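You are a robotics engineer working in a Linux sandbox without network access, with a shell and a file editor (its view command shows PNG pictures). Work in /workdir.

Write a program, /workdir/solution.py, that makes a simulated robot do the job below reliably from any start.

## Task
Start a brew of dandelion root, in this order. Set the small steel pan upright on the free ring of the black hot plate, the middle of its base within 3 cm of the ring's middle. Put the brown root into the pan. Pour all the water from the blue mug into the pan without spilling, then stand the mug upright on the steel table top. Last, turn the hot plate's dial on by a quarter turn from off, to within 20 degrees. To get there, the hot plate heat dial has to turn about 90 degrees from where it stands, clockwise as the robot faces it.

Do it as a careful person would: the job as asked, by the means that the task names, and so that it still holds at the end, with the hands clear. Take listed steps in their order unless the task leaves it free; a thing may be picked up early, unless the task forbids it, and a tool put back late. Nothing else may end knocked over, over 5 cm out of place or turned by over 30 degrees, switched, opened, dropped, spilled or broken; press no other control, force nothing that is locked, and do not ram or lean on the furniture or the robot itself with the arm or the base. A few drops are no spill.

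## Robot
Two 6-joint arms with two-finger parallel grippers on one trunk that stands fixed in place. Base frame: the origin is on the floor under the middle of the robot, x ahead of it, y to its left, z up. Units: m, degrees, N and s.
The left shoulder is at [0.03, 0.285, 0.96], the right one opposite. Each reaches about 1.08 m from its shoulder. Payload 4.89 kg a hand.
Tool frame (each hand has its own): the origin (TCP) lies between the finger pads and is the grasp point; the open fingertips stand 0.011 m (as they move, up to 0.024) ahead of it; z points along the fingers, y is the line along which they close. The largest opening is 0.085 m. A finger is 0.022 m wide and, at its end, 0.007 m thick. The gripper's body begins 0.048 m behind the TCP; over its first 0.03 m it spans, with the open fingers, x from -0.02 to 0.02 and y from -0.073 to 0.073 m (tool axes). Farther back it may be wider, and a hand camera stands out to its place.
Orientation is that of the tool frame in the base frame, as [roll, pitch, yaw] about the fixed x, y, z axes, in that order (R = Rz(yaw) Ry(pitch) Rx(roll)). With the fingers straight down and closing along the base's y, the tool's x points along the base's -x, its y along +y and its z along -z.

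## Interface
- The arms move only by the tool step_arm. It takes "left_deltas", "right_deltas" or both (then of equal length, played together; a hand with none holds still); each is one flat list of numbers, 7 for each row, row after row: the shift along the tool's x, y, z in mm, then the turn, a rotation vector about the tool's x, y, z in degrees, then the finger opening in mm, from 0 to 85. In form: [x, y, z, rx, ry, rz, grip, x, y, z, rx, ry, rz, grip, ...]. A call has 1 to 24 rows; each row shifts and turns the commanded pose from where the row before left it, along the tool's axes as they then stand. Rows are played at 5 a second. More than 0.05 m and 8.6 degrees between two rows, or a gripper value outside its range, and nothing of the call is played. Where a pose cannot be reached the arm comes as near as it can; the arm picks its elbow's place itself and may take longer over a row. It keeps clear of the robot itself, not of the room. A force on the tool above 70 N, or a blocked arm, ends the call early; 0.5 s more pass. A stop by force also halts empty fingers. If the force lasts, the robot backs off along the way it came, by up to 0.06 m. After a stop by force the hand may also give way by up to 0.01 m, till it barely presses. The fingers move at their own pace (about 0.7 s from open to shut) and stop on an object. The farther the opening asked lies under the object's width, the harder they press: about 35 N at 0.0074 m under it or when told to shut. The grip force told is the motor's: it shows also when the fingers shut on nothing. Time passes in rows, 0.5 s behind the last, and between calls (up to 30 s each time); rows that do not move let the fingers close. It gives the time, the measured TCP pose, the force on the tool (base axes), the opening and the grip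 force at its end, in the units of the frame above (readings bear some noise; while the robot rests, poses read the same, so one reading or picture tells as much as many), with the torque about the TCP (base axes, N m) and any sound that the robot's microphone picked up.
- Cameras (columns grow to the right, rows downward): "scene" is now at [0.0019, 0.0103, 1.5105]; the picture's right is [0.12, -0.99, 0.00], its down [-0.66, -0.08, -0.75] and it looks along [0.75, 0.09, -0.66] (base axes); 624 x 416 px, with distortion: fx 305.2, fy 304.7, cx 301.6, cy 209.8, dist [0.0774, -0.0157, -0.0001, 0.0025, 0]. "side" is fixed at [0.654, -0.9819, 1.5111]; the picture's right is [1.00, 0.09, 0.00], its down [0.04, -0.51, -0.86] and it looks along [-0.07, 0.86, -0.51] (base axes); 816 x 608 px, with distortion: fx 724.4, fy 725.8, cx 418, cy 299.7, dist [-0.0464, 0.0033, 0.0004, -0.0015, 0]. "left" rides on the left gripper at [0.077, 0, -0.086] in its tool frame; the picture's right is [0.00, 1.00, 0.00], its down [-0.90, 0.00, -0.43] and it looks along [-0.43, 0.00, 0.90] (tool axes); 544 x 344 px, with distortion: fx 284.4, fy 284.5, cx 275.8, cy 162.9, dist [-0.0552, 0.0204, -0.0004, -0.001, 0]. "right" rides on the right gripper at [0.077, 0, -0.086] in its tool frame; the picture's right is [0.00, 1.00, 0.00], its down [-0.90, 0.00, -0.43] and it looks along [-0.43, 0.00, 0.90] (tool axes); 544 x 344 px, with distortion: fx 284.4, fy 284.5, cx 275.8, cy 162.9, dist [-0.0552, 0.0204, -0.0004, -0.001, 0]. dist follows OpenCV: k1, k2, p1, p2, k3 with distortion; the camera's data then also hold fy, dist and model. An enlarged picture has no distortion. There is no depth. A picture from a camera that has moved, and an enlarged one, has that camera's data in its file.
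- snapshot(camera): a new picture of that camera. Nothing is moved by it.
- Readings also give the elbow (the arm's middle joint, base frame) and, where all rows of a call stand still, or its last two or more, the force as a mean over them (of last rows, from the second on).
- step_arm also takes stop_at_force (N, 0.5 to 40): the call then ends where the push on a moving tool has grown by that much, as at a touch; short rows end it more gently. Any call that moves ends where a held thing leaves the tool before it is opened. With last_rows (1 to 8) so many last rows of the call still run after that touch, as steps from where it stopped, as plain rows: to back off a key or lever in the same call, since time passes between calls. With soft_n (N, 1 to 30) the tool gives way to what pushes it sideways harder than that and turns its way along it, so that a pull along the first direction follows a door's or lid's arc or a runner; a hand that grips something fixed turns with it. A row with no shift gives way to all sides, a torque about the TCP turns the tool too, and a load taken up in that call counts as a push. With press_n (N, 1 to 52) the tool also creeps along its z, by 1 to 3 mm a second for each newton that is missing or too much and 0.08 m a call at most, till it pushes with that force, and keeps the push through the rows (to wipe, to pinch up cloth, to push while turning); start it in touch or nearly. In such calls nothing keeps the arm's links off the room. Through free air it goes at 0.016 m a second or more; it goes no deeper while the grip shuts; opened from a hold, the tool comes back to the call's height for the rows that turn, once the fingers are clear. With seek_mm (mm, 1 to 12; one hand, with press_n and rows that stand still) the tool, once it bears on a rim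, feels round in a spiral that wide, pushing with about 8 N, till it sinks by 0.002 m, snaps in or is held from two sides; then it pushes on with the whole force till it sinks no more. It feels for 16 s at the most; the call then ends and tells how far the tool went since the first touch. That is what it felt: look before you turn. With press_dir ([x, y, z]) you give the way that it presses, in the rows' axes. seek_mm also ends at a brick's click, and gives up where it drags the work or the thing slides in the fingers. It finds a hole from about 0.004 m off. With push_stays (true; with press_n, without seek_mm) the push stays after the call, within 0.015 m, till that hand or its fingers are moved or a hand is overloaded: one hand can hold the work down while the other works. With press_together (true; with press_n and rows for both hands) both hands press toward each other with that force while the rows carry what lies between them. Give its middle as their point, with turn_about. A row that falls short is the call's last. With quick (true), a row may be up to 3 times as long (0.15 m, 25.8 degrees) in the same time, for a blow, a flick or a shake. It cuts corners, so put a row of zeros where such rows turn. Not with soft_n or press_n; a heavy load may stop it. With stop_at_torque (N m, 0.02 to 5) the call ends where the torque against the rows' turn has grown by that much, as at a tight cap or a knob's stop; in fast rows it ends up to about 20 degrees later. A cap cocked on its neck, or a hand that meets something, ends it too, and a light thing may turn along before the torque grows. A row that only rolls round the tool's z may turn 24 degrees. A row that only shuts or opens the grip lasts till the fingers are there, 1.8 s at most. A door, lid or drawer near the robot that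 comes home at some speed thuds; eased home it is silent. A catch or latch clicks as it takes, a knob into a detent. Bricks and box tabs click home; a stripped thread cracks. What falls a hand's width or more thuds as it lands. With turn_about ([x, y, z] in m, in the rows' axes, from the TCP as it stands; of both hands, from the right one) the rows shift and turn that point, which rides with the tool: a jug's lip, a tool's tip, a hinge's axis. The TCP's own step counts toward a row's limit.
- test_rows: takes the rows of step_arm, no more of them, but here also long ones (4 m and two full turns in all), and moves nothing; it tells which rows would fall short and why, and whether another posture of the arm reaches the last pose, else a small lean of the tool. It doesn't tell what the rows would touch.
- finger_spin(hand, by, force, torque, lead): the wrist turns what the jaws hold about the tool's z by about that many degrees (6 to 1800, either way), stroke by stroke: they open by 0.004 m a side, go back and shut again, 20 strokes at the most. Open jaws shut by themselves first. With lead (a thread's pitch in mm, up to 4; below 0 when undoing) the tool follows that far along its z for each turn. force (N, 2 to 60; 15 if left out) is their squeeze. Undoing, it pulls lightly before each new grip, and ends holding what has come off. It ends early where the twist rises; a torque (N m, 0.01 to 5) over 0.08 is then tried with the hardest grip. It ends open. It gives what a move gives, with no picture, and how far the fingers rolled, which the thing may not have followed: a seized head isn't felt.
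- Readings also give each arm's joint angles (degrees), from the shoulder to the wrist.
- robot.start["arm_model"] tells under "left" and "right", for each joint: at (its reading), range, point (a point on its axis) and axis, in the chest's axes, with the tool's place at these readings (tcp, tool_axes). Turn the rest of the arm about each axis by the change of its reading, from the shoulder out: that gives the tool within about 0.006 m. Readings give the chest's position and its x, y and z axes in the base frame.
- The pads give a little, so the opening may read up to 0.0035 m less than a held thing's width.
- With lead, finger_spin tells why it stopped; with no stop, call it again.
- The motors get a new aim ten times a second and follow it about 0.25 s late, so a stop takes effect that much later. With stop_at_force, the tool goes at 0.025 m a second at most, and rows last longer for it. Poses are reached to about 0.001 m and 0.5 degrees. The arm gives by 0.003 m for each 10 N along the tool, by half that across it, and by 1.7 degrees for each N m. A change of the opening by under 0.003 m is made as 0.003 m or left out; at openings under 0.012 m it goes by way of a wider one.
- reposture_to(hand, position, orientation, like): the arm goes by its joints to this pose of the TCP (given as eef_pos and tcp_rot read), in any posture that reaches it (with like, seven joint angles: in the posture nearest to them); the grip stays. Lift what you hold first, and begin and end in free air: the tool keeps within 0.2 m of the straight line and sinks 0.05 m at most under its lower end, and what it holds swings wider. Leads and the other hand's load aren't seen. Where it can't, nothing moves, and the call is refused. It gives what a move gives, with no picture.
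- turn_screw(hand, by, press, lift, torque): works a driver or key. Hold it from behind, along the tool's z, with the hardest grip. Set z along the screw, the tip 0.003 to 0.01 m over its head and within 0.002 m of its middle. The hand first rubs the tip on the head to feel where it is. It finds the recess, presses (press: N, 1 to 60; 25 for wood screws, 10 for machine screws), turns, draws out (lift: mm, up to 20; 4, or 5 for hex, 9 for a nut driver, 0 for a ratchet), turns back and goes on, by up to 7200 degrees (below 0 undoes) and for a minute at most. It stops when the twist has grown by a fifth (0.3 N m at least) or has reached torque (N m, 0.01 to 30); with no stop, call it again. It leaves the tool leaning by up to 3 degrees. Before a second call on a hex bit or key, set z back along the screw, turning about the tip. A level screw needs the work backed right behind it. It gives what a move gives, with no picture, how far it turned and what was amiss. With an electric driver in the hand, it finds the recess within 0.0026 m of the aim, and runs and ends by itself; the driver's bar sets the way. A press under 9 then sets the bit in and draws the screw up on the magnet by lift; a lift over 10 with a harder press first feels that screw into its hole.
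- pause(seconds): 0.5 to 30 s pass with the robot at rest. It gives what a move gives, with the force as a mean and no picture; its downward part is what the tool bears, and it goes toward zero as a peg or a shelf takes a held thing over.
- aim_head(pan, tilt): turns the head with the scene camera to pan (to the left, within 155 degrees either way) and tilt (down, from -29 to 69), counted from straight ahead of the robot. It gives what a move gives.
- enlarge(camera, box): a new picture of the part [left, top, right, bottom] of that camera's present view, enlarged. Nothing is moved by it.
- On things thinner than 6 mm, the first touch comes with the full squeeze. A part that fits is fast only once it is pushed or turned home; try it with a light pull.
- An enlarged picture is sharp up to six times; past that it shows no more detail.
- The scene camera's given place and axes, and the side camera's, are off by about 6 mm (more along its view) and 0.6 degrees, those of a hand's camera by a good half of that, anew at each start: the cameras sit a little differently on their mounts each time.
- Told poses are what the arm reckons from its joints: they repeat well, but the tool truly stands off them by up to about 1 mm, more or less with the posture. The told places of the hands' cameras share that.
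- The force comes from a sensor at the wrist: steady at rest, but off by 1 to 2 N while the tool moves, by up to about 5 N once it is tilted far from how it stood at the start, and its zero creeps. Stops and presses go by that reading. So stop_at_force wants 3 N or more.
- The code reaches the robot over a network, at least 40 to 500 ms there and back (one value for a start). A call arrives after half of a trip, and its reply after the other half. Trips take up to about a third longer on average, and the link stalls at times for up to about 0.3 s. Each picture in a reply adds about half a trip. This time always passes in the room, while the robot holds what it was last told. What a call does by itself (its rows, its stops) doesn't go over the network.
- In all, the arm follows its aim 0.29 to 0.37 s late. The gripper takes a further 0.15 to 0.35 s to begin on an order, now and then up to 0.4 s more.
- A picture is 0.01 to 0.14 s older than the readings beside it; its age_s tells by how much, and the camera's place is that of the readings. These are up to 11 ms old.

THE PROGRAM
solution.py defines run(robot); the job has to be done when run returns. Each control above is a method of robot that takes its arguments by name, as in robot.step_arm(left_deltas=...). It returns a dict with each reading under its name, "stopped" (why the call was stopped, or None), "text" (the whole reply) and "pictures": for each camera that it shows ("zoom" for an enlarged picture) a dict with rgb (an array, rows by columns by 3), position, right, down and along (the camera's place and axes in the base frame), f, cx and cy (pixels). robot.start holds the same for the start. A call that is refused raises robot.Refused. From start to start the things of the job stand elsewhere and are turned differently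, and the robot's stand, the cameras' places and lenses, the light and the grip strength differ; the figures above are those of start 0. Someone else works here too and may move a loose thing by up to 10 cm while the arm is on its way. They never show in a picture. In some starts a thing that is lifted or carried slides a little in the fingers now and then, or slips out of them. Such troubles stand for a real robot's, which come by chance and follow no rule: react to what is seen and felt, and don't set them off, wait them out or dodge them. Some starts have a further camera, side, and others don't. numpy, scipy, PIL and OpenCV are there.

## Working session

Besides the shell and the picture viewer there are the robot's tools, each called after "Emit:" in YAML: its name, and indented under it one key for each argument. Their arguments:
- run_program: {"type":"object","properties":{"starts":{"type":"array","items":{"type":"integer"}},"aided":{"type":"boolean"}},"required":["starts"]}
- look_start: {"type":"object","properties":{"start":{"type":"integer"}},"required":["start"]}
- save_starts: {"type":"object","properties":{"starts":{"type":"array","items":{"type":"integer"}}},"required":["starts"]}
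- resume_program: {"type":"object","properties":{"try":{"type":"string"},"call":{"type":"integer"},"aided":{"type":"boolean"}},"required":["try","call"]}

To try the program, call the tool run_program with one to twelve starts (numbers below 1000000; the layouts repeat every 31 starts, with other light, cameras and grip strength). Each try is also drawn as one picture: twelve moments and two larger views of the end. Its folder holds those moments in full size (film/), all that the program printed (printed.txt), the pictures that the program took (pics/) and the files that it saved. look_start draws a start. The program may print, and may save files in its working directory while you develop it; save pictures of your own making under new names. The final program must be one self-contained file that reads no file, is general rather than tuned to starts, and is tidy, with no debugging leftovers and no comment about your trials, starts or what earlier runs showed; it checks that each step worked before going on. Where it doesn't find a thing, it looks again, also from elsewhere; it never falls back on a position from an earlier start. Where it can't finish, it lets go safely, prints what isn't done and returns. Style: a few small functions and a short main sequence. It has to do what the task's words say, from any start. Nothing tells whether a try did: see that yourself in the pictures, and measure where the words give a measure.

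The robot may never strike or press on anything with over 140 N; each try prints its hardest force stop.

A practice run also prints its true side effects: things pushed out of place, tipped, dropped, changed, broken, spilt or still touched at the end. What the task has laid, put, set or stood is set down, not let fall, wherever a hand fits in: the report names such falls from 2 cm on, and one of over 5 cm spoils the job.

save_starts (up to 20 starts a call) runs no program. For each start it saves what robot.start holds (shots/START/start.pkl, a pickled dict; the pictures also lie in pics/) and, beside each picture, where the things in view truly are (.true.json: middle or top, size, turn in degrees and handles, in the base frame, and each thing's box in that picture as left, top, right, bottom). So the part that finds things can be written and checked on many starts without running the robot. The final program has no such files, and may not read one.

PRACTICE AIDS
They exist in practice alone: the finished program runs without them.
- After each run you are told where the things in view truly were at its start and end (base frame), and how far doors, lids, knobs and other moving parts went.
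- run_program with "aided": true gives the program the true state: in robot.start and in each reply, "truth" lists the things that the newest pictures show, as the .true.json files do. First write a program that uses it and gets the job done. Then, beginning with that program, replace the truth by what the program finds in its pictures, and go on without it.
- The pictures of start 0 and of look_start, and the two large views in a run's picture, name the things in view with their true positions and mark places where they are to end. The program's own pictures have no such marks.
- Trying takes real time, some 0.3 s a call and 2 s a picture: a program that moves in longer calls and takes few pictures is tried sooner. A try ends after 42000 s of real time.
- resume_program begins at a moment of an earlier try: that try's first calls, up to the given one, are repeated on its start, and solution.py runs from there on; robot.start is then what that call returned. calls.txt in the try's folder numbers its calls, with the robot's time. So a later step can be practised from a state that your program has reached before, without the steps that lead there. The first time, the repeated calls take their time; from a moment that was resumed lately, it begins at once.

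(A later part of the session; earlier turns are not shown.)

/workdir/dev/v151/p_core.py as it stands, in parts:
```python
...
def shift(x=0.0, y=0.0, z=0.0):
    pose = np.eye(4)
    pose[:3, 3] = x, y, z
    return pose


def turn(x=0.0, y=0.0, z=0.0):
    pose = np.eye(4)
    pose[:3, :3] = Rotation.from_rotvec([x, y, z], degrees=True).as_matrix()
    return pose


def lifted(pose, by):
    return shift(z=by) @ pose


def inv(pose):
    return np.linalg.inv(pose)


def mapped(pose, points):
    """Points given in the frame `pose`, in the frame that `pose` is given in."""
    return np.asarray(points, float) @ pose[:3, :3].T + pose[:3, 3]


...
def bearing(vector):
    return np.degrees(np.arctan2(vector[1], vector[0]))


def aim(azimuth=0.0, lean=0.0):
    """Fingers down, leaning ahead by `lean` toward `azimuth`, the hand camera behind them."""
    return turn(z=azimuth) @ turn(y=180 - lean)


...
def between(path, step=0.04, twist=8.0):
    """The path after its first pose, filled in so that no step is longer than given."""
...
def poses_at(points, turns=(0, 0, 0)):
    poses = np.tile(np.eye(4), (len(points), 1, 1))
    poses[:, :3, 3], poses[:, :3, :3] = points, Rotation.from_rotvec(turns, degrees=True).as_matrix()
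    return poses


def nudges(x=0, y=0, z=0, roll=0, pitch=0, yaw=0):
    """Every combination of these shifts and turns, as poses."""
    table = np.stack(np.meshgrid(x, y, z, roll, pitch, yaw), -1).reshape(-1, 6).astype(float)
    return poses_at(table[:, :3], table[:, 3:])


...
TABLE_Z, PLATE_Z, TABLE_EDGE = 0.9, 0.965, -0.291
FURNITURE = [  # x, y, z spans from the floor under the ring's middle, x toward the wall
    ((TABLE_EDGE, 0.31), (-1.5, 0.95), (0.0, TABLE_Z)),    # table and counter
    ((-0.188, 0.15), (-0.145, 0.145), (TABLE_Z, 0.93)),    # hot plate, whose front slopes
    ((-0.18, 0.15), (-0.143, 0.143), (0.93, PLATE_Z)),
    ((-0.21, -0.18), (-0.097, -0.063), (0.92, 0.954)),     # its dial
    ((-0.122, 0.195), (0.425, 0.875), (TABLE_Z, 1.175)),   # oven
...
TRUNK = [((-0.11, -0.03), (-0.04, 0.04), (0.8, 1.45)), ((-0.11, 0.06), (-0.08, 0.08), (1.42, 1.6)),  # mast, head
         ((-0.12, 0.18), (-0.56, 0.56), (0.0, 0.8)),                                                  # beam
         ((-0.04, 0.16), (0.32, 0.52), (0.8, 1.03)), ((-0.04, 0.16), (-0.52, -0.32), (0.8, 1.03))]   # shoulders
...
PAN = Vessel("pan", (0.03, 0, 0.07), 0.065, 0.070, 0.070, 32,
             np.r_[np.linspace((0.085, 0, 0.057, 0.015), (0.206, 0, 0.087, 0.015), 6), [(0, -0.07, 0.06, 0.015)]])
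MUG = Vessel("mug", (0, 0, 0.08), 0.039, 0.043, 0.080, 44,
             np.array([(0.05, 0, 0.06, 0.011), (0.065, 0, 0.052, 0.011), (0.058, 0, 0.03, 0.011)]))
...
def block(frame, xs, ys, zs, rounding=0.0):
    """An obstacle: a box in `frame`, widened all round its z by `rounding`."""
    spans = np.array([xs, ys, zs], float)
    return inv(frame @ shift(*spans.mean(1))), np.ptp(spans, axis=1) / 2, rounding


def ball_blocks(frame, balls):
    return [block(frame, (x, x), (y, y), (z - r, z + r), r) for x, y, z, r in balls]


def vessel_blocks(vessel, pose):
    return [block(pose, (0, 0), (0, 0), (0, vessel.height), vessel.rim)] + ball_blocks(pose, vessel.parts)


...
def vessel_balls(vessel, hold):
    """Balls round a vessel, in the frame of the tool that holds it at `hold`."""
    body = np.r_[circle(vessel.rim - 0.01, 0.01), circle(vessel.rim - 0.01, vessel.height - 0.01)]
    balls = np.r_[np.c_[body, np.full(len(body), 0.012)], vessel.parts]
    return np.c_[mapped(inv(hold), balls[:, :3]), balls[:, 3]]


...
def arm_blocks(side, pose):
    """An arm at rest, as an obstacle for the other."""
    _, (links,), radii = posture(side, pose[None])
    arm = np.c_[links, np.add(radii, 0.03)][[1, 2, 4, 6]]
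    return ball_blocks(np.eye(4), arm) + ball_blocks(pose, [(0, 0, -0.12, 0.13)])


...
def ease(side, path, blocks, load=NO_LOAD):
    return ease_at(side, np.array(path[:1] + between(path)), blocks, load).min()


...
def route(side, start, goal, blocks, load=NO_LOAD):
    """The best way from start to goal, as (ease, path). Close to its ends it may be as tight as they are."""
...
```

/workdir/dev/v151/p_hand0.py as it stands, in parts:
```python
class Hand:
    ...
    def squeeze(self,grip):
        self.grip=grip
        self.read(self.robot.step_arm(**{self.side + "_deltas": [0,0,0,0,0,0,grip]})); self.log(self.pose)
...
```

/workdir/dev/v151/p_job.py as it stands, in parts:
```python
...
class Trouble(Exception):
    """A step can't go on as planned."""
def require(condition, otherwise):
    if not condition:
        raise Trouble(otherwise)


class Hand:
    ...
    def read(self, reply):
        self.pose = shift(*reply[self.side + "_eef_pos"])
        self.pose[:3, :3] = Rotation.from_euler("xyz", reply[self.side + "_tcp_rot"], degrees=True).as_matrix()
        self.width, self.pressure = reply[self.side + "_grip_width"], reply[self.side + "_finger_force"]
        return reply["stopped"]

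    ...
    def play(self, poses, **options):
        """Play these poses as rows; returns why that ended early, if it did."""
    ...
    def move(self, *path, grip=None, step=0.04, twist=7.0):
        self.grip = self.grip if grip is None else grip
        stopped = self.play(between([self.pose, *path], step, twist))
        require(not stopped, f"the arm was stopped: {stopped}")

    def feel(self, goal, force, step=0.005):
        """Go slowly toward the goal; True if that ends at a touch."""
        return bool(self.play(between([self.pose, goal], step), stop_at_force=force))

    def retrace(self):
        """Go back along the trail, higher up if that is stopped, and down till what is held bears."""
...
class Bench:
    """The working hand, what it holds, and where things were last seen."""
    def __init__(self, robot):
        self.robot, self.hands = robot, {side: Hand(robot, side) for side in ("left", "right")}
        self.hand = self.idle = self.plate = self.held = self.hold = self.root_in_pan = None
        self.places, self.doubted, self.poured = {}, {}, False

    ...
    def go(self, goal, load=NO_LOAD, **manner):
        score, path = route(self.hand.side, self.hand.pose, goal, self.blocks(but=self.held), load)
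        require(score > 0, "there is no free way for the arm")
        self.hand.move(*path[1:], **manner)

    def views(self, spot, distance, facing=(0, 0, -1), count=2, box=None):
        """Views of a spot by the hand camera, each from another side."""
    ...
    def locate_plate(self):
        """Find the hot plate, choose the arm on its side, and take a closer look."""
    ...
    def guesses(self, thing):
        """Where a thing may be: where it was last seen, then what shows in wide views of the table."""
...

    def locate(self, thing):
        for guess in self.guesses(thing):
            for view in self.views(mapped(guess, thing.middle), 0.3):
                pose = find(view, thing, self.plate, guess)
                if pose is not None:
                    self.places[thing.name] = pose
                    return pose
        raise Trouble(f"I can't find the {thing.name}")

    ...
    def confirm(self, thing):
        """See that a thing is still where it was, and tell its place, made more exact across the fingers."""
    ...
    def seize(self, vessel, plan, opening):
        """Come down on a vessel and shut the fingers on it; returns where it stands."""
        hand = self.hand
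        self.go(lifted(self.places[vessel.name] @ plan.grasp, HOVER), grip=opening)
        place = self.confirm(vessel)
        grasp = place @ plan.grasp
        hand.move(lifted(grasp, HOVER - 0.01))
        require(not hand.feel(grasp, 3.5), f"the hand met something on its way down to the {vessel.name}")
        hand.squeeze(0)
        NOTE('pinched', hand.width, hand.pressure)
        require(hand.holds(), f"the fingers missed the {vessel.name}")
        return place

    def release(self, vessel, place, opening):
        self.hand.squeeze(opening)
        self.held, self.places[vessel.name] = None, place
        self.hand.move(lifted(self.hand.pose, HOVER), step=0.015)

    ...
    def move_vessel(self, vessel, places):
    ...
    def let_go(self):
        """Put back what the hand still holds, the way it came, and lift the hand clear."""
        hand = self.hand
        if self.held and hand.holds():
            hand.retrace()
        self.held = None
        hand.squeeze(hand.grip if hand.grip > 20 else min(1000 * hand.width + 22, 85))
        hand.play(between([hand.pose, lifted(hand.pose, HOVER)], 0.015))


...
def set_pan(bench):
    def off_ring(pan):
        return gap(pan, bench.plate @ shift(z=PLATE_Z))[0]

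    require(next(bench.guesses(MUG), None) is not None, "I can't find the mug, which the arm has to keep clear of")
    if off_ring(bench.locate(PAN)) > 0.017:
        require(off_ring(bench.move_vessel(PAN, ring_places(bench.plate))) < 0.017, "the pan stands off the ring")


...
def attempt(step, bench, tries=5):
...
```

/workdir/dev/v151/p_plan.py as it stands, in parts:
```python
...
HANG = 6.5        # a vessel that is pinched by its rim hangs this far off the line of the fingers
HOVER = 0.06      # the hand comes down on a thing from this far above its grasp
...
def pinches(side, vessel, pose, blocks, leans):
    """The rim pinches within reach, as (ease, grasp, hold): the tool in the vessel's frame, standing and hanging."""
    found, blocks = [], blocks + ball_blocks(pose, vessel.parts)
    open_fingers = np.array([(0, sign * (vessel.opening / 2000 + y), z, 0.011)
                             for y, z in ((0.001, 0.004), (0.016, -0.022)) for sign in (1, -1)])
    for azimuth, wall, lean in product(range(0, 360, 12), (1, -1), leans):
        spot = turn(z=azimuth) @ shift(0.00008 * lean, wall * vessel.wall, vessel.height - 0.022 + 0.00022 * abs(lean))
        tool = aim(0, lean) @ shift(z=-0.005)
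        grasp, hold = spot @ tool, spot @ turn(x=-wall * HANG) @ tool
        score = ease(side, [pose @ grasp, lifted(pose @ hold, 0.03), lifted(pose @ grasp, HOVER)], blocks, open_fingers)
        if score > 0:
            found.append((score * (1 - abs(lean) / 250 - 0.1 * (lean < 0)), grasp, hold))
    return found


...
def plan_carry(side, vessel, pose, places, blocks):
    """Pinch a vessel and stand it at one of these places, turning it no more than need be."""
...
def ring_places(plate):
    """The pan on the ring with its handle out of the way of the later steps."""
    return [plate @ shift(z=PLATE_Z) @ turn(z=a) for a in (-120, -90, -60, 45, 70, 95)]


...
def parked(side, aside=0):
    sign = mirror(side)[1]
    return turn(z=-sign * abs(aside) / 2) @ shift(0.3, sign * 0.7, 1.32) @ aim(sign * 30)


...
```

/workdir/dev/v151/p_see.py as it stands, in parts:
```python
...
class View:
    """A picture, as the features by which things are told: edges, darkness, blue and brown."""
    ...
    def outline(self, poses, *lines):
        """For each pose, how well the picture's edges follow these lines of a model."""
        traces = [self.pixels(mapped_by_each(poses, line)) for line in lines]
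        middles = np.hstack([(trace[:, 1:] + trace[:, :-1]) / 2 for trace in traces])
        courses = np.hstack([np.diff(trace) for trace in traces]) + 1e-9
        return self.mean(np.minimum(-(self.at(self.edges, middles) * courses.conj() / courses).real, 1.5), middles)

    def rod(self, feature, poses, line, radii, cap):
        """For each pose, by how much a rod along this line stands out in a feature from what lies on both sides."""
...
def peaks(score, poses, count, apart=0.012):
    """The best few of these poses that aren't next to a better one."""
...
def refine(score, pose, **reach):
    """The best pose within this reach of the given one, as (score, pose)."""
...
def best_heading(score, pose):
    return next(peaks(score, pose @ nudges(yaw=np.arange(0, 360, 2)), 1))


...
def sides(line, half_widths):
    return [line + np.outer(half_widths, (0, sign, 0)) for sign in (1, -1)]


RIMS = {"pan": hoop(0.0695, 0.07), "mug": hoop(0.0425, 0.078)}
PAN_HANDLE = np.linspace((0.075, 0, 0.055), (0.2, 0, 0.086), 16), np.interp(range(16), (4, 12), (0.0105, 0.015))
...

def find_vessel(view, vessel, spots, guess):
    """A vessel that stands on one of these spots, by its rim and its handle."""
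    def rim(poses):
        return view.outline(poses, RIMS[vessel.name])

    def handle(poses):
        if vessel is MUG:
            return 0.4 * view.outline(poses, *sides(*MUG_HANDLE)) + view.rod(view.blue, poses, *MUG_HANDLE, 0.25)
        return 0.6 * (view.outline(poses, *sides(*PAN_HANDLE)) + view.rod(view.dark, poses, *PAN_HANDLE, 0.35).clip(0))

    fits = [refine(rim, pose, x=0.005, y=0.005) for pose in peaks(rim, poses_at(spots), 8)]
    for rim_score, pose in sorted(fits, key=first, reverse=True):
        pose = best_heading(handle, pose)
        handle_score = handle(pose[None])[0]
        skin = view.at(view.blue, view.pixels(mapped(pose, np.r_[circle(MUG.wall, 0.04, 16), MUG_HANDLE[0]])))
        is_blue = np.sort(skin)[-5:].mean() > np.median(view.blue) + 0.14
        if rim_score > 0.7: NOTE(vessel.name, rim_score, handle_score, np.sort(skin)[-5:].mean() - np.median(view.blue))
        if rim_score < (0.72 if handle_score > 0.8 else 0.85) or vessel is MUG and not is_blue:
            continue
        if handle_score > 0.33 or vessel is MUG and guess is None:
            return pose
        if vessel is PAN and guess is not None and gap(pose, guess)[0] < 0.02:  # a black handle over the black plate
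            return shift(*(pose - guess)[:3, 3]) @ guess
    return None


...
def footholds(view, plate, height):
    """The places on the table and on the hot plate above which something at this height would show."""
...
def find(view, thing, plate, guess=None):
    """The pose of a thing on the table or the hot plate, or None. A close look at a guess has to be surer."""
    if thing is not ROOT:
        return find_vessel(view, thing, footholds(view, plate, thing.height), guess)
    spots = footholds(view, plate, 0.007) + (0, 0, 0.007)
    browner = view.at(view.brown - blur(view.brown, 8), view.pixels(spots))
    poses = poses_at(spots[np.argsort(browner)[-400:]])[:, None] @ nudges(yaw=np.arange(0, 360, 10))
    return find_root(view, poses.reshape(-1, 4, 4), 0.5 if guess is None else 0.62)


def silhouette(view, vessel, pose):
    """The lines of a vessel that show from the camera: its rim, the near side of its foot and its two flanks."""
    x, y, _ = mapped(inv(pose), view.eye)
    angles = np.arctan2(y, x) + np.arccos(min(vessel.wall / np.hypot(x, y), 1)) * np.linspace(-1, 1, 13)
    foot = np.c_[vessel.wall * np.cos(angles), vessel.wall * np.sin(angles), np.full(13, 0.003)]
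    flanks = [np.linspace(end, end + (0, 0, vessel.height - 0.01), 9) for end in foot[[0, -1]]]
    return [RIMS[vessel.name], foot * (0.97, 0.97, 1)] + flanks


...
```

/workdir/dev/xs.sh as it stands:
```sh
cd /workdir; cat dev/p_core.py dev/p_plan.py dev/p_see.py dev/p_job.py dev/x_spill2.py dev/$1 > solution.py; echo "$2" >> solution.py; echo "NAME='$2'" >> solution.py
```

```bash
cd /workdir; cat > dev/t_lean.py <<'E'
import sys,json,cv2,numpy as np,time
sys.path.insert(0,'/workdir'); from solution import *
def load(p):
    c=json.load(open(p+'.json')); c['rgb']=cv2.imread(p+'.png')[:,:,::-1].copy(); return c
plate=shift(0.865,-0.2)
def leanings(plate):
    out=[]
    for tilt,swing in product(range(25,76,4),range(-32,33,8)):
        foot=0.145+0.065/np.tan(np.radians(tilt))
        out.append(plate@nudges(x=np.arange(-0.18,0.19,0.004),y=foot+np.arange(-0.02,0.021,0.004),z=TABLE_Z)@turn(z=swing)@turn(x=-tilt)@shift(y=-0.06))
    return np.concatenate(out)
L=leanings(plate); print(len(L))
if __name__=='__main__':
  for k in ['030','032','035','037','040','043','046','050','055','061','064','069','073','076','084','087']:
    c=load(f'runs/151_start257/pics/{k}_right'); v=View(c,0.085); t=time.time()
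    rim=lambda P:v.outline(P,RIMS['pan'])
    handle=lambda P:0.6*(v.outline(P,*sides(*PAN_HANDLE))+v.rod(v.dark,P,*PAN_HANDLE,0.35).clip(0))
    for name,H in (('lean',L),('up',poses_at(footholds(v,plate,0.07)))):
        fits=sorted([refine(rim,p,x=0.005,y=0.005) for p in peaks(rim,H,8)],key=first,reverse=True)
        for s,p in fits[:2]:
            p=best_heading(handle,p)
            print(k,name,'%.2f %.2f'%(s,handle(p[None])[0]),p[:3,3].round(3),'tilt %.0f'%np.degrees(np.arccos(p[2,2])),'dir %.0f'%bearing(p[:3,2]),'yaw %.0f'%bearing(p[:3,0]),'%.1fs'%(time.time()-t))
E
python dev/t_lean.py
```

```text
119691
030 lean 1.10 0.60 [ 0.833 -0.013  0.947] tilt 53 dir 58 yaw -22 0.6s
030 lean 1.08 0.45 [ 0.829 -0.03   0.957] tilt 61 dir 66 yaw -19 0.6s
030 up 0.61 0.15 [0.792 0.015 0.9  ] tilt 0 dir 0 yaw -38 0.7s
030 up 0.61 0.24 [ 0.96  -0.135  0.965] tilt 0 dir 0 yaw -28 0.7s
032 lean 1.00 0.45 [ 1.008 -0.018  0.941] tilt 45 dir 98 yaw 109 0.5s
032 lean 0.89 0.55 [ 0.887 -0.026  0.94 ] tilt 41 dir 90 yaw 136 0.5s
032 up 0.60 0.24 [ 0.955 -0.016  0.9  ] tilt 0 dir 0 yaw 162 0.6s
032 up 0.59 0.17 [ 0.932 -0.092  0.965] tilt nan dir 0 yaw 152 0.6s
035 lean 0.84 0.24 [ 0.813 -0.013  0.946] tilt 45 dir 58 yaw -166 0.4s
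035 lean 0.80 0.63 [ 0.928 -0.044  0.944] tilt 53 dir 82 yaw 8 0.4s
035 up 0.67 0.29 [ 1.072 -0.2    0.9  ] tilt 0 dir 0 yaw 148 0.5s
035 up 0.64 0.33 [ 1.059 -0.204  0.9  ] tilt 0 dir 0 yaw 154 0.6s
037 lean 1.22 0.41 [ 0.833 -0.015  0.947] tilt 53 dir 58 yaw -16 0.4s
037 lean 1.18 0.41 [ 0.843 -0.019  0.944] tilt 53 dir 58 yaw -14 0.4s
037 up 0.69 0.33 [ 0.802 -0.181  0.965] tilt 0 dir 0 yaw 88 0.6s
037 up 0.67 0.15 [ 0.772 -0.162  0.965] tilt 0 dir 0 yaw 74 0.6s
040 lean 1.02 0.36 [ 0.816 -0.044  0.938] tilt 41 dir 98 yaw 50 0.4s
040 lean 0.97 0.46 [ 0.847 -0.056  0.946] tilt 45 dir 98 yaw 54 0.4s
040 up 0.98 0.18 [ 0.7   -0.232  0.965] tilt 0 dir 0 yaw 12 0.5s
040 up 0.94 0.13 [ 0.701 -0.233  0.965] tilt 0 dir 0 yaw 160 0.5s
043 lean 0.89 0.62 [ 0.88  -0.043  0.949] tilt 57 dir 74 yaw -106 0.4s
043 lean 0.88 0.33 [ 0.84  -0.027  0.945] tilt 57 dir 66 yaw 17 0.4s
043 up 0.72 0.39 [ 0.957 -0.001  0.9  ] tilt 0 dir 0 yaw 154 0.5s
043 up 0.61 0.30 [0.675 0.056 0.9  ] tilt 0 dir 0 yaw -90 0.5s
046 lean 1.29 0.10 [ 1.001 -0.057  0.956] tilt 73 dir 66 yaw 7 0.4s
046 lean 1.22 0.13 [ 0.995 -0.055  0.957] tilt 73 dir 66 yaw 7 0.4s
046 up 0.61 0.42 [1.136 0.164 0.9  ] tilt nan dir 0 yaw 164 0.5s
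046 up 0.60 0.43 [1.132 0.166 0.9  ] tilt nan dir 0 yaw 164 0.5s
050 lean 0.92 1.01 [ 0.963 -0.026  0.94 ] tilt 41 dir 98 yaw 150 0.6s
050 lean 0.80 0.85 [ 0.957 -0.017  0.933] tilt 33 dir 90 yaw 152 0.6s
050 up 0.61 0.22 [0.631 0.166 0.9  ] tilt 0 dir 0 yaw -92 0.7s
050 up 0.60 0.21 [0.629 0.157 0.9  ] tilt 0 dir 0 yaw -90 0.7s
055 lean 1.16 0.96 [ 0.96  -0.024  0.936] tilt 37 dir 98 yaw 150 0.6s
055 lean 0.94 0.83 [ 0.946 -0.032  0.942] tilt 45 dir 82 yaw 150 0.6s
055 up 0.89 0.29 [ 0.862 -0.119  0.965] tilt 0 dir 0 yaw 82 0.8s
055 up 0.84 0.29 [ 0.866 -0.126  0.965] tilt 0 dir 0 yaw 82 0.8s
061 lean 1.00 0.90 [ 0.96  -0.026  0.94 ] tilt 41 dir 98 yaw 150 0.6s
061 lean 0.80 0.94 [ 0.954 -0.036  0.942] tilt 45 dir 90 yaw 151 0.6s
061 up 0.75 0.81 [ 0.959 -0.01   0.9  ] tilt 0 dir 0 yaw 146 0.8s
061 up 0.68 0.19 [0.82  0.004 0.9  ] tilt 0 dir 0 yaw 138 0.8s
064 lean 0.93 0.60 [ 0.959 -0.037  0.943] tilt 45 dir 90 yaw 148 0.6s
064 lean 0.92 0.62 [ 0.968 -0.028  0.939] tilt 41 dir 98 yaw 152 0.6s
064 up 0.52 0.25 [ 0.793 -0.036  0.9  ] tilt nan dir 0 yaw -24 0.7s
064 up 0.50 0.17 [1.014 0.188 0.9  ] tilt 0 dir 0 yaw -84 0.7s
069 lean 1.01 0.43 [ 0.862 -0.041  0.948] tilt 61 dir 66 yaw 126 0.6s
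069 lean 1.01 0.54 [ 0.838 -0.019  0.951] tilt 53 dir 58 yaw -13 0.6s
069 up 1.08 0.29 [ 0.825 -0.15   0.965] tilt 0 dir 0 yaw 78 0.8s
069 up 0.60 0.16 [0.803 0.007 0.9  ] tilt 0 dir 0 yaw 112 0.8s
073 lean 1.11 1.03 [ 0.959 -0.027  0.941] tilt 41 dir 98 yaw 150 0.6s
073 lean 0.84 0.13 [ 0.736 -0.072  0.955] tilt 69 dir 114 yaw 103 0.6s
073 up 0.80 0.90 [ 0.957 -0.009  0.9  ] tilt nan dir 0 yaw 144 0.8s
073 up 0.58 0.76 [ 0.949 -0.014  0.9  ] tilt 0 dir 0 yaw 140 0.8s
076 lean 1.00 0.66 [ 0.971 -0.032  0.938] tilt 41 dir 98 yaw 150 0.6s
076 lean 0.99 0.65 [ 0.962 -0.041  0.943] tilt 45 dir 90 yaw 148 0.6s
076 up 0.53 0.23 [ 0.799 -0.032  0.9  ] tilt 0 dir 0 yaw -28 0.7s
076 up 0.48 0.16 [1.021 0.185 0.9  ] tilt 0 dir 0 yaw -78 0.7s
084 lean 1.02 0.44 [ 0.848 -0.042  0.958] tilt 61 dir 66 yaw 122 0.6s
084 lean 1.00 0.53 [ 0.848 -0.018  0.944] tilt 53 dir 58 yaw -13 0.6s
084 up 1.08 0.34 [ 0.824 -0.15   0.965] tilt 0 dir 0 yaw 78 0.8s
084 up 0.63 0.17 [0.803 0.007 0.9  ] tilt 0 dir 0 yaw 112 0.8s
087 lean 0.43 0.01 [ 0.907 -0.005  0.93 ] tilt 33 dir 90 yaw 17 0.6s
087 lean 0.41 0.02 [ 0.894 -0.024  0.939] tilt 37 dir 90 yaw 21 0.6s
087 up 0.59 0.27 [ 0.819 -0.201  0.965] tilt 0 dir 0 yaw 12 0.9s
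087 up 0.58 0.08 [0.934 0.005 0.9  ] tilt nan dir 0 yaw -160 0.9s/workdir/dev/t_lean.py:22: RuntimeWarning: invalid value encountered in arccos
  print(k,name,'%.2f %.2f'%(s,handle(p[None])[0]),p[:3,3].round(3),'tilt %.0f'%np.degrees(np.arccos(p[2,2])),'dir %.0f'%bearing(p[:3,2]),'yaw %.0f'%bearing(p[:3,0]),'%.1fs'%(time.time()-t))
```

```bash
cd /workdir; cat > dev/t_lean2.py <<'E'
import sys,json,cv2,numpy as np,time
sys.path.insert(0,'/workdir'); import solution as S; from solution import *
plate=shift(0.865,-0.2)
def pinches(side, vessel, pose, blocks, leans):
    found, blocks = [], blocks + ball_blocks(pose, vessel.parts)
    open_fingers = np.array([(0, sign * (vessel.opening / 2000 + y), z, 0.011)
                             for y, z in ((0.001, 0.004), (0.016, -0.022)) for sign in (1, -1)])
    for azimuth, wall, lean in product(range(0, 360, 12), (1, -1), leans):
        spot = turn(z=azimuth) @ shift(0.00008 * lean, wall * vessel.wall, vessel.height - 0.022 + 0.00022 * abs(lean))
        tool = aim(0, lean) @ shift(z=-0.005)
        grasp, hold = spot @ tool, spot @ turn(x=-wall * HANG) @ tool
        score = ease(side, [pose @ shift(z=HOVER) @ grasp, pose @ grasp, lifted(pose @ hold, 0.03)], blocks, open_fingers)
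        if score > 0:
            found.append((score * (1 - abs(lean) / 250 - 0.1 * (lean < 0)), grasp, hold))
    return found
S.pinches=pinches
for px,py in ((0.865,-0.2),(0.8,-0.2),(0.75,-0.3),(0.8,0.1)):
  plate=shift(px,py)
  for x in (0.092,0.03,-0.05):
    pose=plate@shift(x,0.174,0.942)@turn(z=8)@turn(x=-42)@turn(z=135)
    for side in ('right','left'):
        other='left' if side=='right' else 'right'
        blocks=[block(np.eye(4),*s) for s in TRUNK]+[block(plate,*s) for s in FURNITURE]+arm_blocks(other,parked(other))+vessel_blocks(MUG,plate@shift(-0.2,0.365,0.9))
        f=pinches(side,PAN,pose,blocks,(10,22,33,42,50,-33,-45))
        p=plan_carry(side,PAN,pose,ring_places(plate),blocks)
        print(px,py,x,side,len(f),max([a[0] for a in f],default=0),p and p.score, bearing(pose[:3,0]))
E
python dev/t_lean2.py
```

```text
0.865 -0.2 0.092 right 3 0.38232301621567943 0.3130680010837345 151.38230504300338
0.865 -0.2 0.092 left 0 0 None 151.38230504300338
0.865 -0.2 0.03 right 24 0.832 0.7044994138334232 151.38230504300338
0.865 -0.2 0.03 left 6 0.4431826367385603 0.15867535209046568 151.38230504300338
0.865 -0.2 -0.05 right 62 0.868 0.7624076830375176 151.38230504300338
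0.865 -0.2 -0.05 left 69 0.832 0.666274409366868 151.38230504300338
0.8 -0.2 0.092 right 23 0.832 0.7044994138334232 151.38230504300338
0.8 -0.2 0.092 left 3 0.2572720853361077 0.21793499038228098 151.38230504300338
0.8 -0.2 0.03 right 48 0.868 0.7624076830375176 151.38230504300338
0.8 -0.2 0.03 left 14 0.7932052855796368 0.549422644522621 151.38230504300338
0.8 -0.2 -0.05 right 92 0.912 0.8009887175880719 151.38230504300338
0.8 -0.2 -0.05 left 77 0.832 0.6855834867947261 151.38230504300338
0.75 -0.3 0.092 right 66 0.912 0.79209280094189 151.38230504300338
0.75 -0.3 0.092 left 0 0 None 151.38230504300338
0.75 -0.3 0.03 right 96 0.96 0.8325852359176814 151.38230504300338
0.75 -0.3 0.03 left 9 0.49244900559157617 0.3113848410678506 151.38230504300338
0.75 -0.3 -0.05 right 142 0.96 0.8432508795558982 151.38230504300338
0.75 -0.3 -0.05 left 44 0.8125977729597742 0.568861094853444 151.38230504300338
0.8 0.1 0.092 right 0 0 None 151.38230504300338
0.8 0.1 0.092 left 39 0.868 0.7297609796085093 151.38230504300338
0.8 0.1 0.03 right 0 0 None 151.38230504300338
0.8 0.1 0.03 left 88 0.868 0.7309267754314901 151.38230504300338
0.8 0.1 -0.05 right 0 0 None 151.38230504300338
0.8 0.1 -0.05 left 148 0.96 0.8320594854062913 151.38230504300338
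```

```bash
cd /workdir; python - <<'E'
import re
def sub(f,a,b,n=1):
    s=open(f).read(); assert s.count(a)==n,(f,a,s.count(a)); open(f,'w').write(s.replace(a,b))
sub('dev/p_plan.py',"""        score = ease(side, [pose @ grasp, lifted(pose @ hold, 0.03), lifted(pose @ grasp, HOVER)], blocks, open_fingers)
""","""        path = [pose @ grasp, lifted(pose @ hold, 0.03), pose @ lifted(grasp, HOVER)]
        score = ease(side, path, blocks, open_fingers)
""")
sub('dev/p_see.py','''def find_vessel(view, vessel, spots, guess):
    """A vessel that stands on one of these spots, by its rim and its handle."""''','''def find_vessel(view, vessel, poses, guess=None):
    """A vessel near one of these poses, by its rim and its handle."""''')
sub('dev/p_see.py',"peaks(rim, poses_at(spots), 8)]","peaks(rim, poses, 8)]")
sub('dev/p_see.py',"return find_vessel(view, thing, footholds(view, plate, thing.height), guess)","return find_vessel(view, thing, poses_at(footholds(view, plate, thing.height)), guess)")
sub('dev/p_see.py','''def silhouette(view''','''def find_leaning_pan(view, plate):
    """The pan with its foot on the table and its base against the hot plate's edge, where the camera sees into it."""
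    feet = nudges(x=np.arange(-0.18, 0.19, 0.004), y=0.145 + np.arange(-0.016, 0.021, 0.004), z=TABLE_Z)
    poses = np.concatenate([plate @ feet @ shift(y=(PLATE_Z - TABLE_Z) / np.tan(np.radians(tilt))) @ turn(z=swing)
                            @ turn(x=-tilt) @ shift(y=-0.06) for tilt, swing in product(range(28, 66, 3), range(-18, 19, 6))])
    sight = view.eye - poses[:, :3, 3]
    return find_vessel(view, PAN, poses[np.sum(sight * poses[:, :3, 2], 1) > 0.7 * np.linalg.norm(sight, axis=1)])


def silhouette(view''')
sub('dev/p_job.py',"""        self.go(lifted(self.places[vessel.name] @ plan.grasp, HOVER), grip=opening)
        place = self.confirm(vessel)
        grasp = place @ plan.grasp
        hand.move(lifted(grasp, HOVER - 0.01))
        require(not hand.feel(grasp, 3.5),""","""        self.go(self.places[vessel.name] @ lifted(plan.grasp, HOVER), grip=opening)
        place = self.confirm(vessel)
        hand.move(place @ lifted(plan.grasp, HOVER - 0.01))
        require(not hand.feel(place @ plan.grasp, 3.5),""")
sub('dev/p_job.py',"self.places, self.doubted, self.poured = {}, {}, False","self.places, self.doubted, self.pan_fell, self.poured = {}, {}, False, False")
sub('dev/p_job.py','''    def locate(self, thing):
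''','''    def locate_fallen_pan(self):
        """A pan that has left the fingers may have come down leaning on the hot plate."""
        edge, facing = mapped(self.plate, (0.03, 0.21, 0.99)), self.plate[:3, :3] @ (0, -0.7, -0.7)
        for view in self.views(edge, 0.33, facing):
            pose = find_leaning_pan(view, self.plate)
            if pose is not None:
                self.places["pan"] = pose
                return pose
        return self.locate(PAN)

    def locate(self, thing):
''')
sub('dev/p_job.py',"        self.held, self.places[vessel.name] = None, place\n","        self.held, self.places[vessel.name], self.pan_fell = None, place, False\n")
sub('dev/p_job.py',"""            hand.retrace()
        self.held = None
""","""            hand.retrace()
        elif self.held is PAN:
            self.pan_fell = True
        self.held = None
""")
sub('dev/p_job.py',"    if off_ring(bench.locate(PAN)) > 0.017:","    if off_ring(bench.locate_fallen_pan() if bench.pan_fell else bench.locate(PAN)) > 0.017:")
E
cat dev/xs.sh dev/xq.sh | head -40; cat dev/x_root.py | head -50
```

```text
cd /workdir; cat dev/p_core.py dev/p_plan.py dev/p_see.py dev/p_job.py dev/x_spill2.py dev/$1 > solution.py; echo "$2" >> solution.py; echo "NAME='$2'" >> solution.py
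cd /workdir; cat dev/p_core.py dev/p_plan.py dev/p_see.py dev/p_job.py dev/x_q.py dev/$1 > solution.py; echo "$2" >> solution.py

def NOTE(*a): pass
def run(robot):
    hand=Hand(robot,'right'); root=shift(0.564,-0.027,0.907)@turn(z=-95)
    hand.move(lifted(hand.pose,0.03),grip=35)
    for along,asks in ((0.005,(7.0,)),(0.015,(7.8,7)),(0.025,(8.6,7)),(0.035,(9.5,7)),(0.045,(10.3,7)),(-0.01,(5.5,)),(0.035,(5,3,0))):
        g=root@shift(along,0.0,0.0015-0.007)@aim(180,0)@shift(z=-0.024)
        hand.move(lifted(g,0.02),grip=35); hand.feel(lifted(g,-0.008),3); hand.move(lifted(hand.pose,0.003))
        for o in asks:
            hand.squeeze(o); print(along,o,hand.width,hand.pressure,end=' | '); hand.squeeze(35)
        print(round(hand.pose[2,3]-g[2,3],4))
        hand.move(lifted(g,0.02),grip=35)
```

```bash
cd /workdir; cat > dev/x_lean.py <<'E'


def run(robot):
    bench=Bench(robot); bench.plate=shift(0.865,-0.2); bench.hand,bench.idle=bench.hands['right'],bench.hands['left']
    bench.places={'pan':shift(0.96,0.05,0.9)@turn(z=160),'mug':shift(0.65,0.15,0.9)@turn(z=60)}
    bench.pan_fell=True
    attempt(set_pan,bench)
    print(bench.places['pan'][:3,3])
E
cat > dev/xe.sh <<'E'
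cd /workdir; cat dev/p_core.py dev/p_plan.py dev/p_see.py dev/p_job.py dev/$1 dev/p_debug.py > solution.py; python -m py_compile solution.py
E
sh dev/xe.sh x_lean.py
```

```text
(no output)
```

Emit:
resume_program:
  try: "151_start257"
  call: 21

```text
start 257: the program ran to its end; ended at 97 s after 17 calls; force stops 0; side effects: none; picture: runs/153_start257/film.png
truly, at the start (base frame, m): milk pan middle [0.9, 0.061, 0.949], turned 180.0 degrees; hot plate top [0.865, -0.2, 0.965], turned -90.0 degrees; dandelion root middle [0.594, -0.137, 0.908], turned -90.0 degrees; enamel mug middle [0.65, 0.165, 0.94], turned 90.0 degrees; cooking table top top [0.874, 0.15, 0.9], turned -90.0 degrees; hot plate heat dial middle [0.669, -0.28, 0.937], turned to 210.0 degrees (shut 210.0, open 0.0); mini oven temperature dial middle [0.733, 0.268, 1.092], turned to -0.0 degrees (shut 0.0, open 270.0)
truly, at the end (base frame, m): milk pan middle [0.866, -0.13, 1.014], turned 93.0 degrees; hot plate top [0.865, -0.2, 0.965], turned -90.0 degrees; dandelion root middle [0.594, -0.137, 0.908], turned -90.0 degrees; pan top [0.866, -0.205, 0.97], turned 93.0 degrees; enamel mug middle [0.65, 0.165, 0.94], turned 90.0 degrees; cooking table top top [0.874, 0.15, 0.9], turned -90.0 degrees; hot plate heat dial middle [0.669, -0.28, 0.937], turned to 210.0 degrees (shut 210.0, open 0.0); hot plate middle [0.845, -0.2, 0.932], turned -90.0 degrees; hot plate plug middle [1.188, -0.12, 1.12], turned -90.0 degrees; hot plate cord middle [1.131, -0.136, 0.952]
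truly, parts that move: hot plate heat dial turns from 210 (shut) to 0 (open) degrees: 210 at the start, 210 to 210 on the way, 210 at the end; mini oven temperature dial turns from 0 (shut) to 270 (open) degrees: -0 at the start, -0 to -0 on the way, -0 at the end; mini oven timer dial turns from 0 (shut) to 270 (open) degrees: -0 at the start, -0 to -0 on the way, -0 at the end; mini oven door turns from 0 (shut) to 88 (open) degrees: -0 at the start, -0 to -0 on the way, -0 at the end
```

```bash
cd /workdir; cat > dev/x_lean2.py <<'E'


def run(robot):
    bench=Bench(robot); bench.locate_plate(); next(bench.guesses(MUG)); home=bench.locate(PAN)
    rng=np.random.default_rng(int(1000*robot.start['left_eef_pos'][0]))
    def state(tag):
        t=robot.snapshot(camera='scene')['truth']; t=next((t for t in t if t['name']=='milk pan'),None) or getattr(robot,'last',{}).get('milk pan')
        if isinstance(t,dict): t=(mapped(inv(bench.plate),t['centre']).round(3),round(t['yaw']-bearing(bench.plate[:3,0])),t.get('tilt'))
        print('STATE',tag,t)
    plain=Bench.carry
    for y in rng.permutation([0.13,0.15,0.17,0.19])+rng.uniform(-0.01,0.01,4):
        def carry(self,goal):
            Bench.carry=plain
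            _,path=route(self.hand.side,self.hand.pose,goal,self.blocks(but=self.held),vessel_balls(self.held,self.hold))
            P=between(path,0.005,1); k=next(i for i,p in enumerate(P) if (inv(self.plate)@p@inv(self.hold))[1,3]<y)
            self.hand.play(P[3:k:4]+[P[k]]); self.hand.squeeze(20); self.hand.grip=0
            print('DROP at',(inv(self.plate)@P[k]@inv(self.hold))[:3,3].round(3))
            raise Trouble('dropped')
        Bench.carry=carry
        try:
            set_pan(bench)
        except Trouble: bench.let_go(); state('landed')
        Bench.carry=plain
        try: attempt(set_pan,bench,3); print('RECOVERED')
        except Trouble: print('FAILED'); return
        bench.move_vessel(PAN,[bench.plate@shift(x,0.27,TABLE_Z)@turn(z=a) for x in [rng.uniform(0.0,0.08)] for a in (170,180,190)])
E
sh dev/xe.sh x_lean2.py
```

```text
(no output)
```

Emit:
run_program:
  starts: [1,2,3,4,5,6]
  aided: true

```text
start 1: the program ran to its end; ended at 115 s after 43 calls; force stops 0; side effects: pan was dropped, not set down; picture: runs/154_start1/film.png
truly, at the start (base frame, m): milk pan middle [0.882, 0.038, 0.949], turned 180.0 degrees; hot plate top [0.865, -0.2, 0.965], turned -90.0 degrees; dandelion root middle [0.63, -0.03, 0.908], turned 90.0 degrees; enamel mug middle [0.65, 0.165, 0.94], turned 90.0 degrees; cooking table top top [0.874, 0.15, 0.9], turned -90.0 degrees; hot plate heat dial middle [0.669, -0.28, 0.937], turned to 210.0 degrees (shut 210.0, open 0.0); mini oven temperature dial middle [0.733, 0.268, 1.092], turned to -0.0 degrees (shut 0.0, open 270.0)
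truly, at the end (base frame, m): milk pan middle [0.818, 0.028, 0.949], turned -178.0 degrees; hot plate top [0.865, -0.2, 0.965], turned -90.0 degrees; dandelion root middle [0.63, -0.03, 0.908], turned 90.0 degrees; enamel mug middle [0.65, 0.165, 0.94], turned 90.0 degrees; cooking table top top [0.874, 0.15, 0.9], turned -90.0 degrees; hot plate heat dial middle [0.669, -0.28, 0.937], turned to 210.0 degrees (shut 210.0, open 0.0); hot plate middle [0.845, -0.2, 0.932], turned -90.0 degrees; mini oven plug middle [1.188, 0.11, 1.12], turned -90.0 degrees; hot plate plug middle [1.188, -0.12, 1.12], turned -90.0 degrees; hot plate cord middle [1.131, -0.136, 0.952]; mini oven temperature dial middle [0.733, 0.268, 1.092], turned to -0.0 degrees (shut 0.0, open 270.0); mini oven cord middle [1.148, 0.157, 0.949]; mini oven timer dial middle [0.733, 0.268, 0.994], turned to -0.0 degrees (shut 0.0, open 270.0)
truly, parts that move: hot plate heat dial turns from 210 (shut) to 0 (open) degrees: 210 at the start, 210 to 210 on the way, 210 at the end; mini oven temperature dial turns from 0 (shut) to 270 (open) degrees: -0 at the start, -0 to -0 on the way, -0 at the end; mini oven timer dial turns from 0 (shut) to 270 (open) degrees: -0 at the start, -0 to -0 on the way, -0 at the end; mini oven door turns from 0 (shut) to 88 (open) degrees: -0 at the start, -0 to -0 on the way, -0 at the end
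I can't find the pan. I'll try again.
I can't see the pan where it was. I'll try again.

start 2: the program crashed; ended at 99 s after 44 calls; force stops 0; side effects: none; picture: runs/154_start2/film.png
truly, at the start (base frame, m): milk pan middle [0.874, 0.142, 0.949], turned 180.0 degrees; hot plate top [0.815, -0.2, 0.965], turned -90.0 degrees; dandelion root middle [0.584, 0.038, 0.908], turned -106.0 degrees; enamel mug middle [0.623, 0.361, 0.94], turned -74.0 degrees; cooking table top top [0.824, 0.15, 0.9], turned -90.0 degrees; hot plate heat dial middle [0.619, -0.28, 0.937], turned to 210.0 degrees (shut 210.0, open 0.0); mini oven temperature dial middle [0.683, 0.268, 1.092], turned to -0.0 degrees (shut 0.0, open 270.0); mini oven timer dial middle [0.683, 0.268, 0.994], turned to -0.0 degrees (shut 0.0, open 270.0)
truly, at the end (base frame, m): milk pan middle [0.766, -0.197, 1.014], turned 100.0 degrees; hot plate top [0.815, -0.2, 0.965], turned -90.0 degrees; dandelion root middle [0.569, 0.04, 0.908], turned -99.0 degrees; pan top [0.776, -0.272, 0.97], turned 100.0 degrees; enamel mug middle [0.623, 0.361, 0.94], turned -74.0 degrees; cooking table top top [0.824, 0.15, 0.9], turned -90.0 degrees; hot plate heat dial middle [0.619, -0.28, 0.937], turned to 210.0 degrees (shut 210.0, open 0.0); hot plate middle [0.795, -0.2, 0.932], turned -90.0 degrees; hot plate cord middle [1.081, -0.136, 0.952]; hot plate plug middle [1.138, -0.12, 1.12], turned -90.0 degrees
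truly, parts that move: hot plate heat dial turns from 210 (shut) to 0 (open) degrees: 210 at the start, 210 to 210 on the way, 210 at the end; mini oven temperature dial turns from 0 (shut) to 270 (open) degrees: -0 at the start, -0 to -0 on the way, -0 at the end; mini oven timer dial turns from 0 (shut) to 270 (open) degrees: -0 at the start, -0 to -0 on the way, -0 at the end; mini oven door turns from 0 (shut) to 88 (open) degrees: -0 at the start, -0 to -0 on the way, -0 at the end; kettle lid turns from 0 (shut) to 82 (open) degrees: -0 at the start, -0 to -0 on the way, -0 at the end
Traceback (most recent call last):
  File "solution.py", line 1375, in run
    _run(spy)
    ~~~~^^^^^
  File "solution.py", line 1319, in run
    bench.move_vessel(PAN,[bench.plate@shift(x,0.27,TABLE_Z)@turn(z=a) for x in [rng.uniform(0.0,0.08)] for a in (170,180,190)])
    ~~~~~~~~~~~~~~~~~^^^^^^^^^^^^^^^^^^^^^^^^^^^^^^^^^^^^^^^^^^^^^^^^^^^^^^^^^^^^^^^^^^^^^^^^^^^^^^^^^^^^^^^^^^^^^^^^^^^^^^^^^^^
  File "solution.py", line 1065, in move_vessel
    self.pick_up(vessel, plan)
    ~~~~~~~~~~~~^^^^^^^^^^^^^^
  File "solution.py", line 1021, in pick_up
    place = self.seize(vessel, plan, vessel.opening)
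  File "solution.py", line 1007, in seize
    place = self.confirm(vessel)
  File "solution.py", line 990, in confirm
    self.doubt(thing)
    ~~~~~~~~~~^^^^^^^
  File "solution.py", line 982, in doubt
    require(gap(earlier, self.places[thing.name])[0] < 0.02, f"I can't see the {thing.name} where it was")
    ~~~~~~~^^^^^^^^^^^^^^^^^^^^^^^^^^^^^^^^^^^^^^^^^^^^^^^^^^^^^^^^^^^^^^^^^^^^^^^^^^^^^^^^^^^^^^^^^^^^^^^
  File "solution.py", line 824, in require
    raise Trouble(otherwise)
<run_path>.Trouble: I can't see the pan where it was

start 3: the program ran to its end; ended at 340 s after 139 calls; force stops 0; side effects: pan tipped; root on the floor; pan was dropped, not set down; picture: runs/154_start3/film.png
truly, at the start (base frame, m): milk pan middle [0.844, 0.097, 0.949], turned 180.0 degrees; hot plate top [0.815, -0.15, 0.965], turned -90.0 degrees; dandelion root middle [0.569, 0.071, 0.908], turned -122.0 degrees; enamel mug middle [0.598, 0.336, 0.94], turned 87.0 degrees; cooking table top top [0.824, 0.2, 0.9], turned -90.0 degrees; hot plate heat dial middle [0.619, -0.23, 0.937], turned to 210.0 degrees (shut 210.0, open 0.0); mini oven temperature dial middle [0.683, 0.318, 1.092], turned to -0.0 degrees (shut 0.0, open 270.0)
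truly, at the end (base frame, m): milk pan middle [0.755, 0.127, 0.944], turned 158.0 degrees; hot plate top [0.815, -0.15, 0.965], turned -90.0 degrees; dandelion root middle [-0.013, 0.62, 0.008], turned 66.0 degrees; pan top [0.806, 0.059, 0.964], turned 158.0 degrees; enamel mug middle [0.598, 0.336, 0.94], turned 87.0 degrees; cooking table top top [0.824, 0.2, 0.9], turned -90.0 degrees; hot plate heat dial middle [0.619, -0.23, 0.937], turned to 210.0 degrees (shut 210.0, open 0.0); mini oven temperature dial middle [0.683, 0.318, 1.092], turned to -0.0 degrees (shut 0.0, open 270.0); mini oven timer dial middle [0.683, 0.318, 0.994], turned to -0.0 degrees (shut 0.0, open 270.0); hot plate middle [0.795, -0.15, 0.932], turned -90.0 degrees
truly, parts that move: hot plate heat dial turns from 210 (shut) to 0 (open) degrees: 210 at the start, 210 to 210 on the way, 210 at the end; mini oven temperature dial turns from 0 (shut) to 270 (open) degrees: -0 at the start, -0 to -0 on the way, -0 at the end; mini oven timer dial turns from 0 (shut) to 270 (open) degrees: -0 at the start, -0 to -0 on the way, -0 at the end; mini oven door turns from 0 (shut) to 88 (open) degrees: -0 at the start, -0 to -0 on the way, -0 at the end; kettle lid turns from 0 (shut) to 82 (open) degrees: -0 at the start, -0 to -0 on the way, -0 at the end
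I can't find the pan. I'll try again.
I can't find the pan. I'll try again.

start 4: the program ran to its end; ended at 588 s after 231 calls; force stops 0; side effects: pan tipped; root on the floor; pan was dropped, not set down; picture: runs/154_start4/film.png
truly, at the start (base frame, m): milk pan middle [0.784, 0.103, 0.949], turned 180.0 degrees; hot plate top [0.815, -0.15, 0.965], turned -90.0 degrees; dandelion root middle [0.553, 0.088, 0.908], turned 76.0 degrees; enamel mug middle [0.595, 0.277, 0.94], turned -177.0 degrees; cooking table top top [0.824, 0.2, 0.9], turned -90.0 degrees; hot plate heat dial middle [0.619, -0.23, 0.937], turned to 210.0 degrees (shut 210.0, open 0.0); mini oven temperature dial middle [0.683, 0.318, 1.092], turned to -0.0 degrees (shut 0.0, open 270.0); mini oven timer dial middle [0.683, 0.318, 0.994], turned to -0.0 degrees (shut 0.0, open 270.0)
truly, at the end (base frame, m): milk pan middle [0.686, 0.111, 0.944], turned -178.0 degrees; hot plate top [0.815, -0.15, 0.965], turned -90.0 degrees; dandelion root middle [0.452, 0.218, 0.002], turned 30.0 degrees; pan top [0.759, 0.07, 0.964], turned -178.0 degrees; enamel mug middle [0.595, 0.277, 0.94], turned -177.0 degrees; cooking table top top [0.824, 0.2, 0.9], turned -90.0 degrees; hot plate heat dial middle [0.619, -0.23, 0.937], turned to 210.0 degrees (shut 210.0, open 0.0); hot plate middle [0.795, -0.15, 0.932], turned -90.0 degrees
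truly, parts that move: hot plate heat dial turns from 210 (shut) to 0 (open) degrees: 210 at the start, 210 to 210 on the way, 210 at the end; mini oven temperature dial turns from 0 (shut) to 270 (open) degrees: -0 at the start, -0 to -0 on the way, -0 at the end; mini oven timer dial turns from 0 (shut) to 270 (open) degrees: -0 at the start, -0 to -0 on the way, -0 at the end; mini oven door turns from 0 (shut) to 88 (open) degrees: -0 at the start, -0 to -0 on the way, -0 at the end
I can't find the pan. I'll try again.
I can't find the pan. I'll try again.

start 5: the program ran to its end; ended at 441 s after 199 calls; force stops 0; side effects: none; picture: runs/154_start5/film.png
truly, at the start (base frame, m): milk pan middle [0.89, 0.038, 0.949], turned 180.0 degrees; hot plate top [0.865, -0.25, 0.965], turned -90.0 degrees; dandelion root middle [0.637, -0.164, 0.908], turned -105.0 degrees; enamel mug middle [0.65, 0.115, 0.94], turned 90.0 degrees; cooking table top top [0.874, 0.1, 0.9], turned -90.0 degrees; hot plate heat dial middle [0.669, -0.33, 0.937], turned to 210.0 degrees (shut 210.0, open 0.0)
truly, at the end (base frame, m): milk pan middle [0.845, 0.04, 0.949], turned 169.0 degrees; hot plate top [0.865, -0.25, 0.965], turned -90.0 degrees; dandelion root middle [0.637, -0.164, 0.908], turned -105.0 degrees; pan top [0.918, 0.022, 0.905], turned 169.0 degrees; enamel mug middle [0.642, 0.124, 0.94], turned 94.0 degrees; cooking table top top [0.874, 0.1, 0.9], turned -90.0 degrees; hot plate heat dial middle [0.669, -0.33, 0.937], turned to 210.0 degrees (shut 210.0, open 0.0); mini oven temperature dial middle [0.733, 0.219, 1.092], turned to -0.0 degrees (shut 0.0, open 270.0); hot plate middle [0.845, -0.25, 0.932], turned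 -90.0 degrees; mini oven timer dial middle [0.733, 0.219, 0.994], turned to -0.0 degrees (shut 0.0, open 270.0); mini oven plug middle [1.188, 0.06, 1.12], turned -90.0 degrees; hot plate plug middle [1.188, -0.17, 1.12], turned -90.0 degrees; hot plate cord middle [1.131, -0.186, 0.952]; mini oven cord middle [1.148, 0.107, 0.949]
truly, parts that move: hot plate heat dial turns from 210 (shut) to 0 (open) degrees: 210 at the start, 210 to 210 on the way, 210 at the end; mini oven temperature dial turns from 0 (shut) to 270 (open) degrees: -0 at the start, -0 to -0 on the way, -0 at the end; mini oven timer dial turns from 0 (shut) to 270 (open) degrees: -0 at the start, -0 to -0 on the way, -0 at the end; mini oven door turns from 0 (shut) to 88 (open) degrees: -0 at the start, -0 to -0 on the way, -0 at the end; kettle lid turns from 0 (shut) to 82 (open) degrees: -0 at the start, -0 to -0 on the way, -0 at the end
I can't see the pan where it was. I'll try again.

start 6: the program ran to its end; ended at 320 s after 142 calls; force stops 0; side effects: pan tipped; pan was dropped, not set down; picture: runs/154_start6/film.png
truly, at the start (base frame, m): milk pan middle [0.678, 0.127, 0.949], turned 180.0 degrees; hot plate top [0.815, -0.2, 0.965], turned -90.0 degrees; dandelion root middle [0.56, -0.077, 0.908], turned -82.0 degrees; enamel mug middle [0.626, 0.327, 0.94], turned 105.0 degrees; cooking table top top [0.824, 0.15, 0.9], turned -90.0 degrees; hot plate heat dial middle [0.619, -0.28, 0.937], turned to 210.0 degrees (shut 210.0, open 0.0); mini oven temperature dial middle [0.683, 0.268, 1.092], turned to -0.0 degrees (shut 0.0, open 270.0); mini oven timer dial middle [0.683, 0.268, 0.994], turned to -0.0 degrees (shut 0.0, open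 270.0)
truly, at the end (base frame, m): milk pan middle [0.693, 0.1, 0.944], turned 175.0 degrees; hot plate top [0.815, -0.2, 0.965], turned -90.0 degrees; dandelion root middle [0.56, -0.077, 0.908], turned -82.0 degrees; pan top [0.761, 0.049, 0.964], turned 175.0 degrees; enamel mug middle [0.626, 0.327, 0.94], turned 105.0 degrees; cooking table top top [0.824, 0.15, 0.9], turned -90.0 degrees; hot plate heat dial middle [0.619, -0.28, 0.937], turned to 210.0 degrees (shut 210.0, open 0.0); mini oven temperature dial middle [0.683, 0.268, 1.092], turned to -0.0 degrees (shut 0.0, open 270.0); mini oven timer dial middle [0.683, 0.268, 0.994], turned to -0.0 degrees (shut 0.0, open 270.0); hot plate middle [0.795, -0.2, 0.932], turned -90.0 degrees
truly, parts that move: hot plate heat dial turns from 210 (shut) to 0 (open) degrees: 210 at the start, 210 to 210 on the way, 210 at the end; mini oven temperature dial turns from 0 (shut) to 270 (open) degrees: -0 at the start, -0 to -0 on the way, -0 at the end; mini oven timer dial turns from 0 (shut) to 270 (open) degrees: -0 at the start, -0 to -0 on the way, -0 at the end; mini oven door turns from 0 (shut) to 88 (open) degrees: -0 at the start, -0 to -0 on the way, -0 at the end
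I can't find the pan. I'll try again.
I can't find the pan. I'll try again.
```

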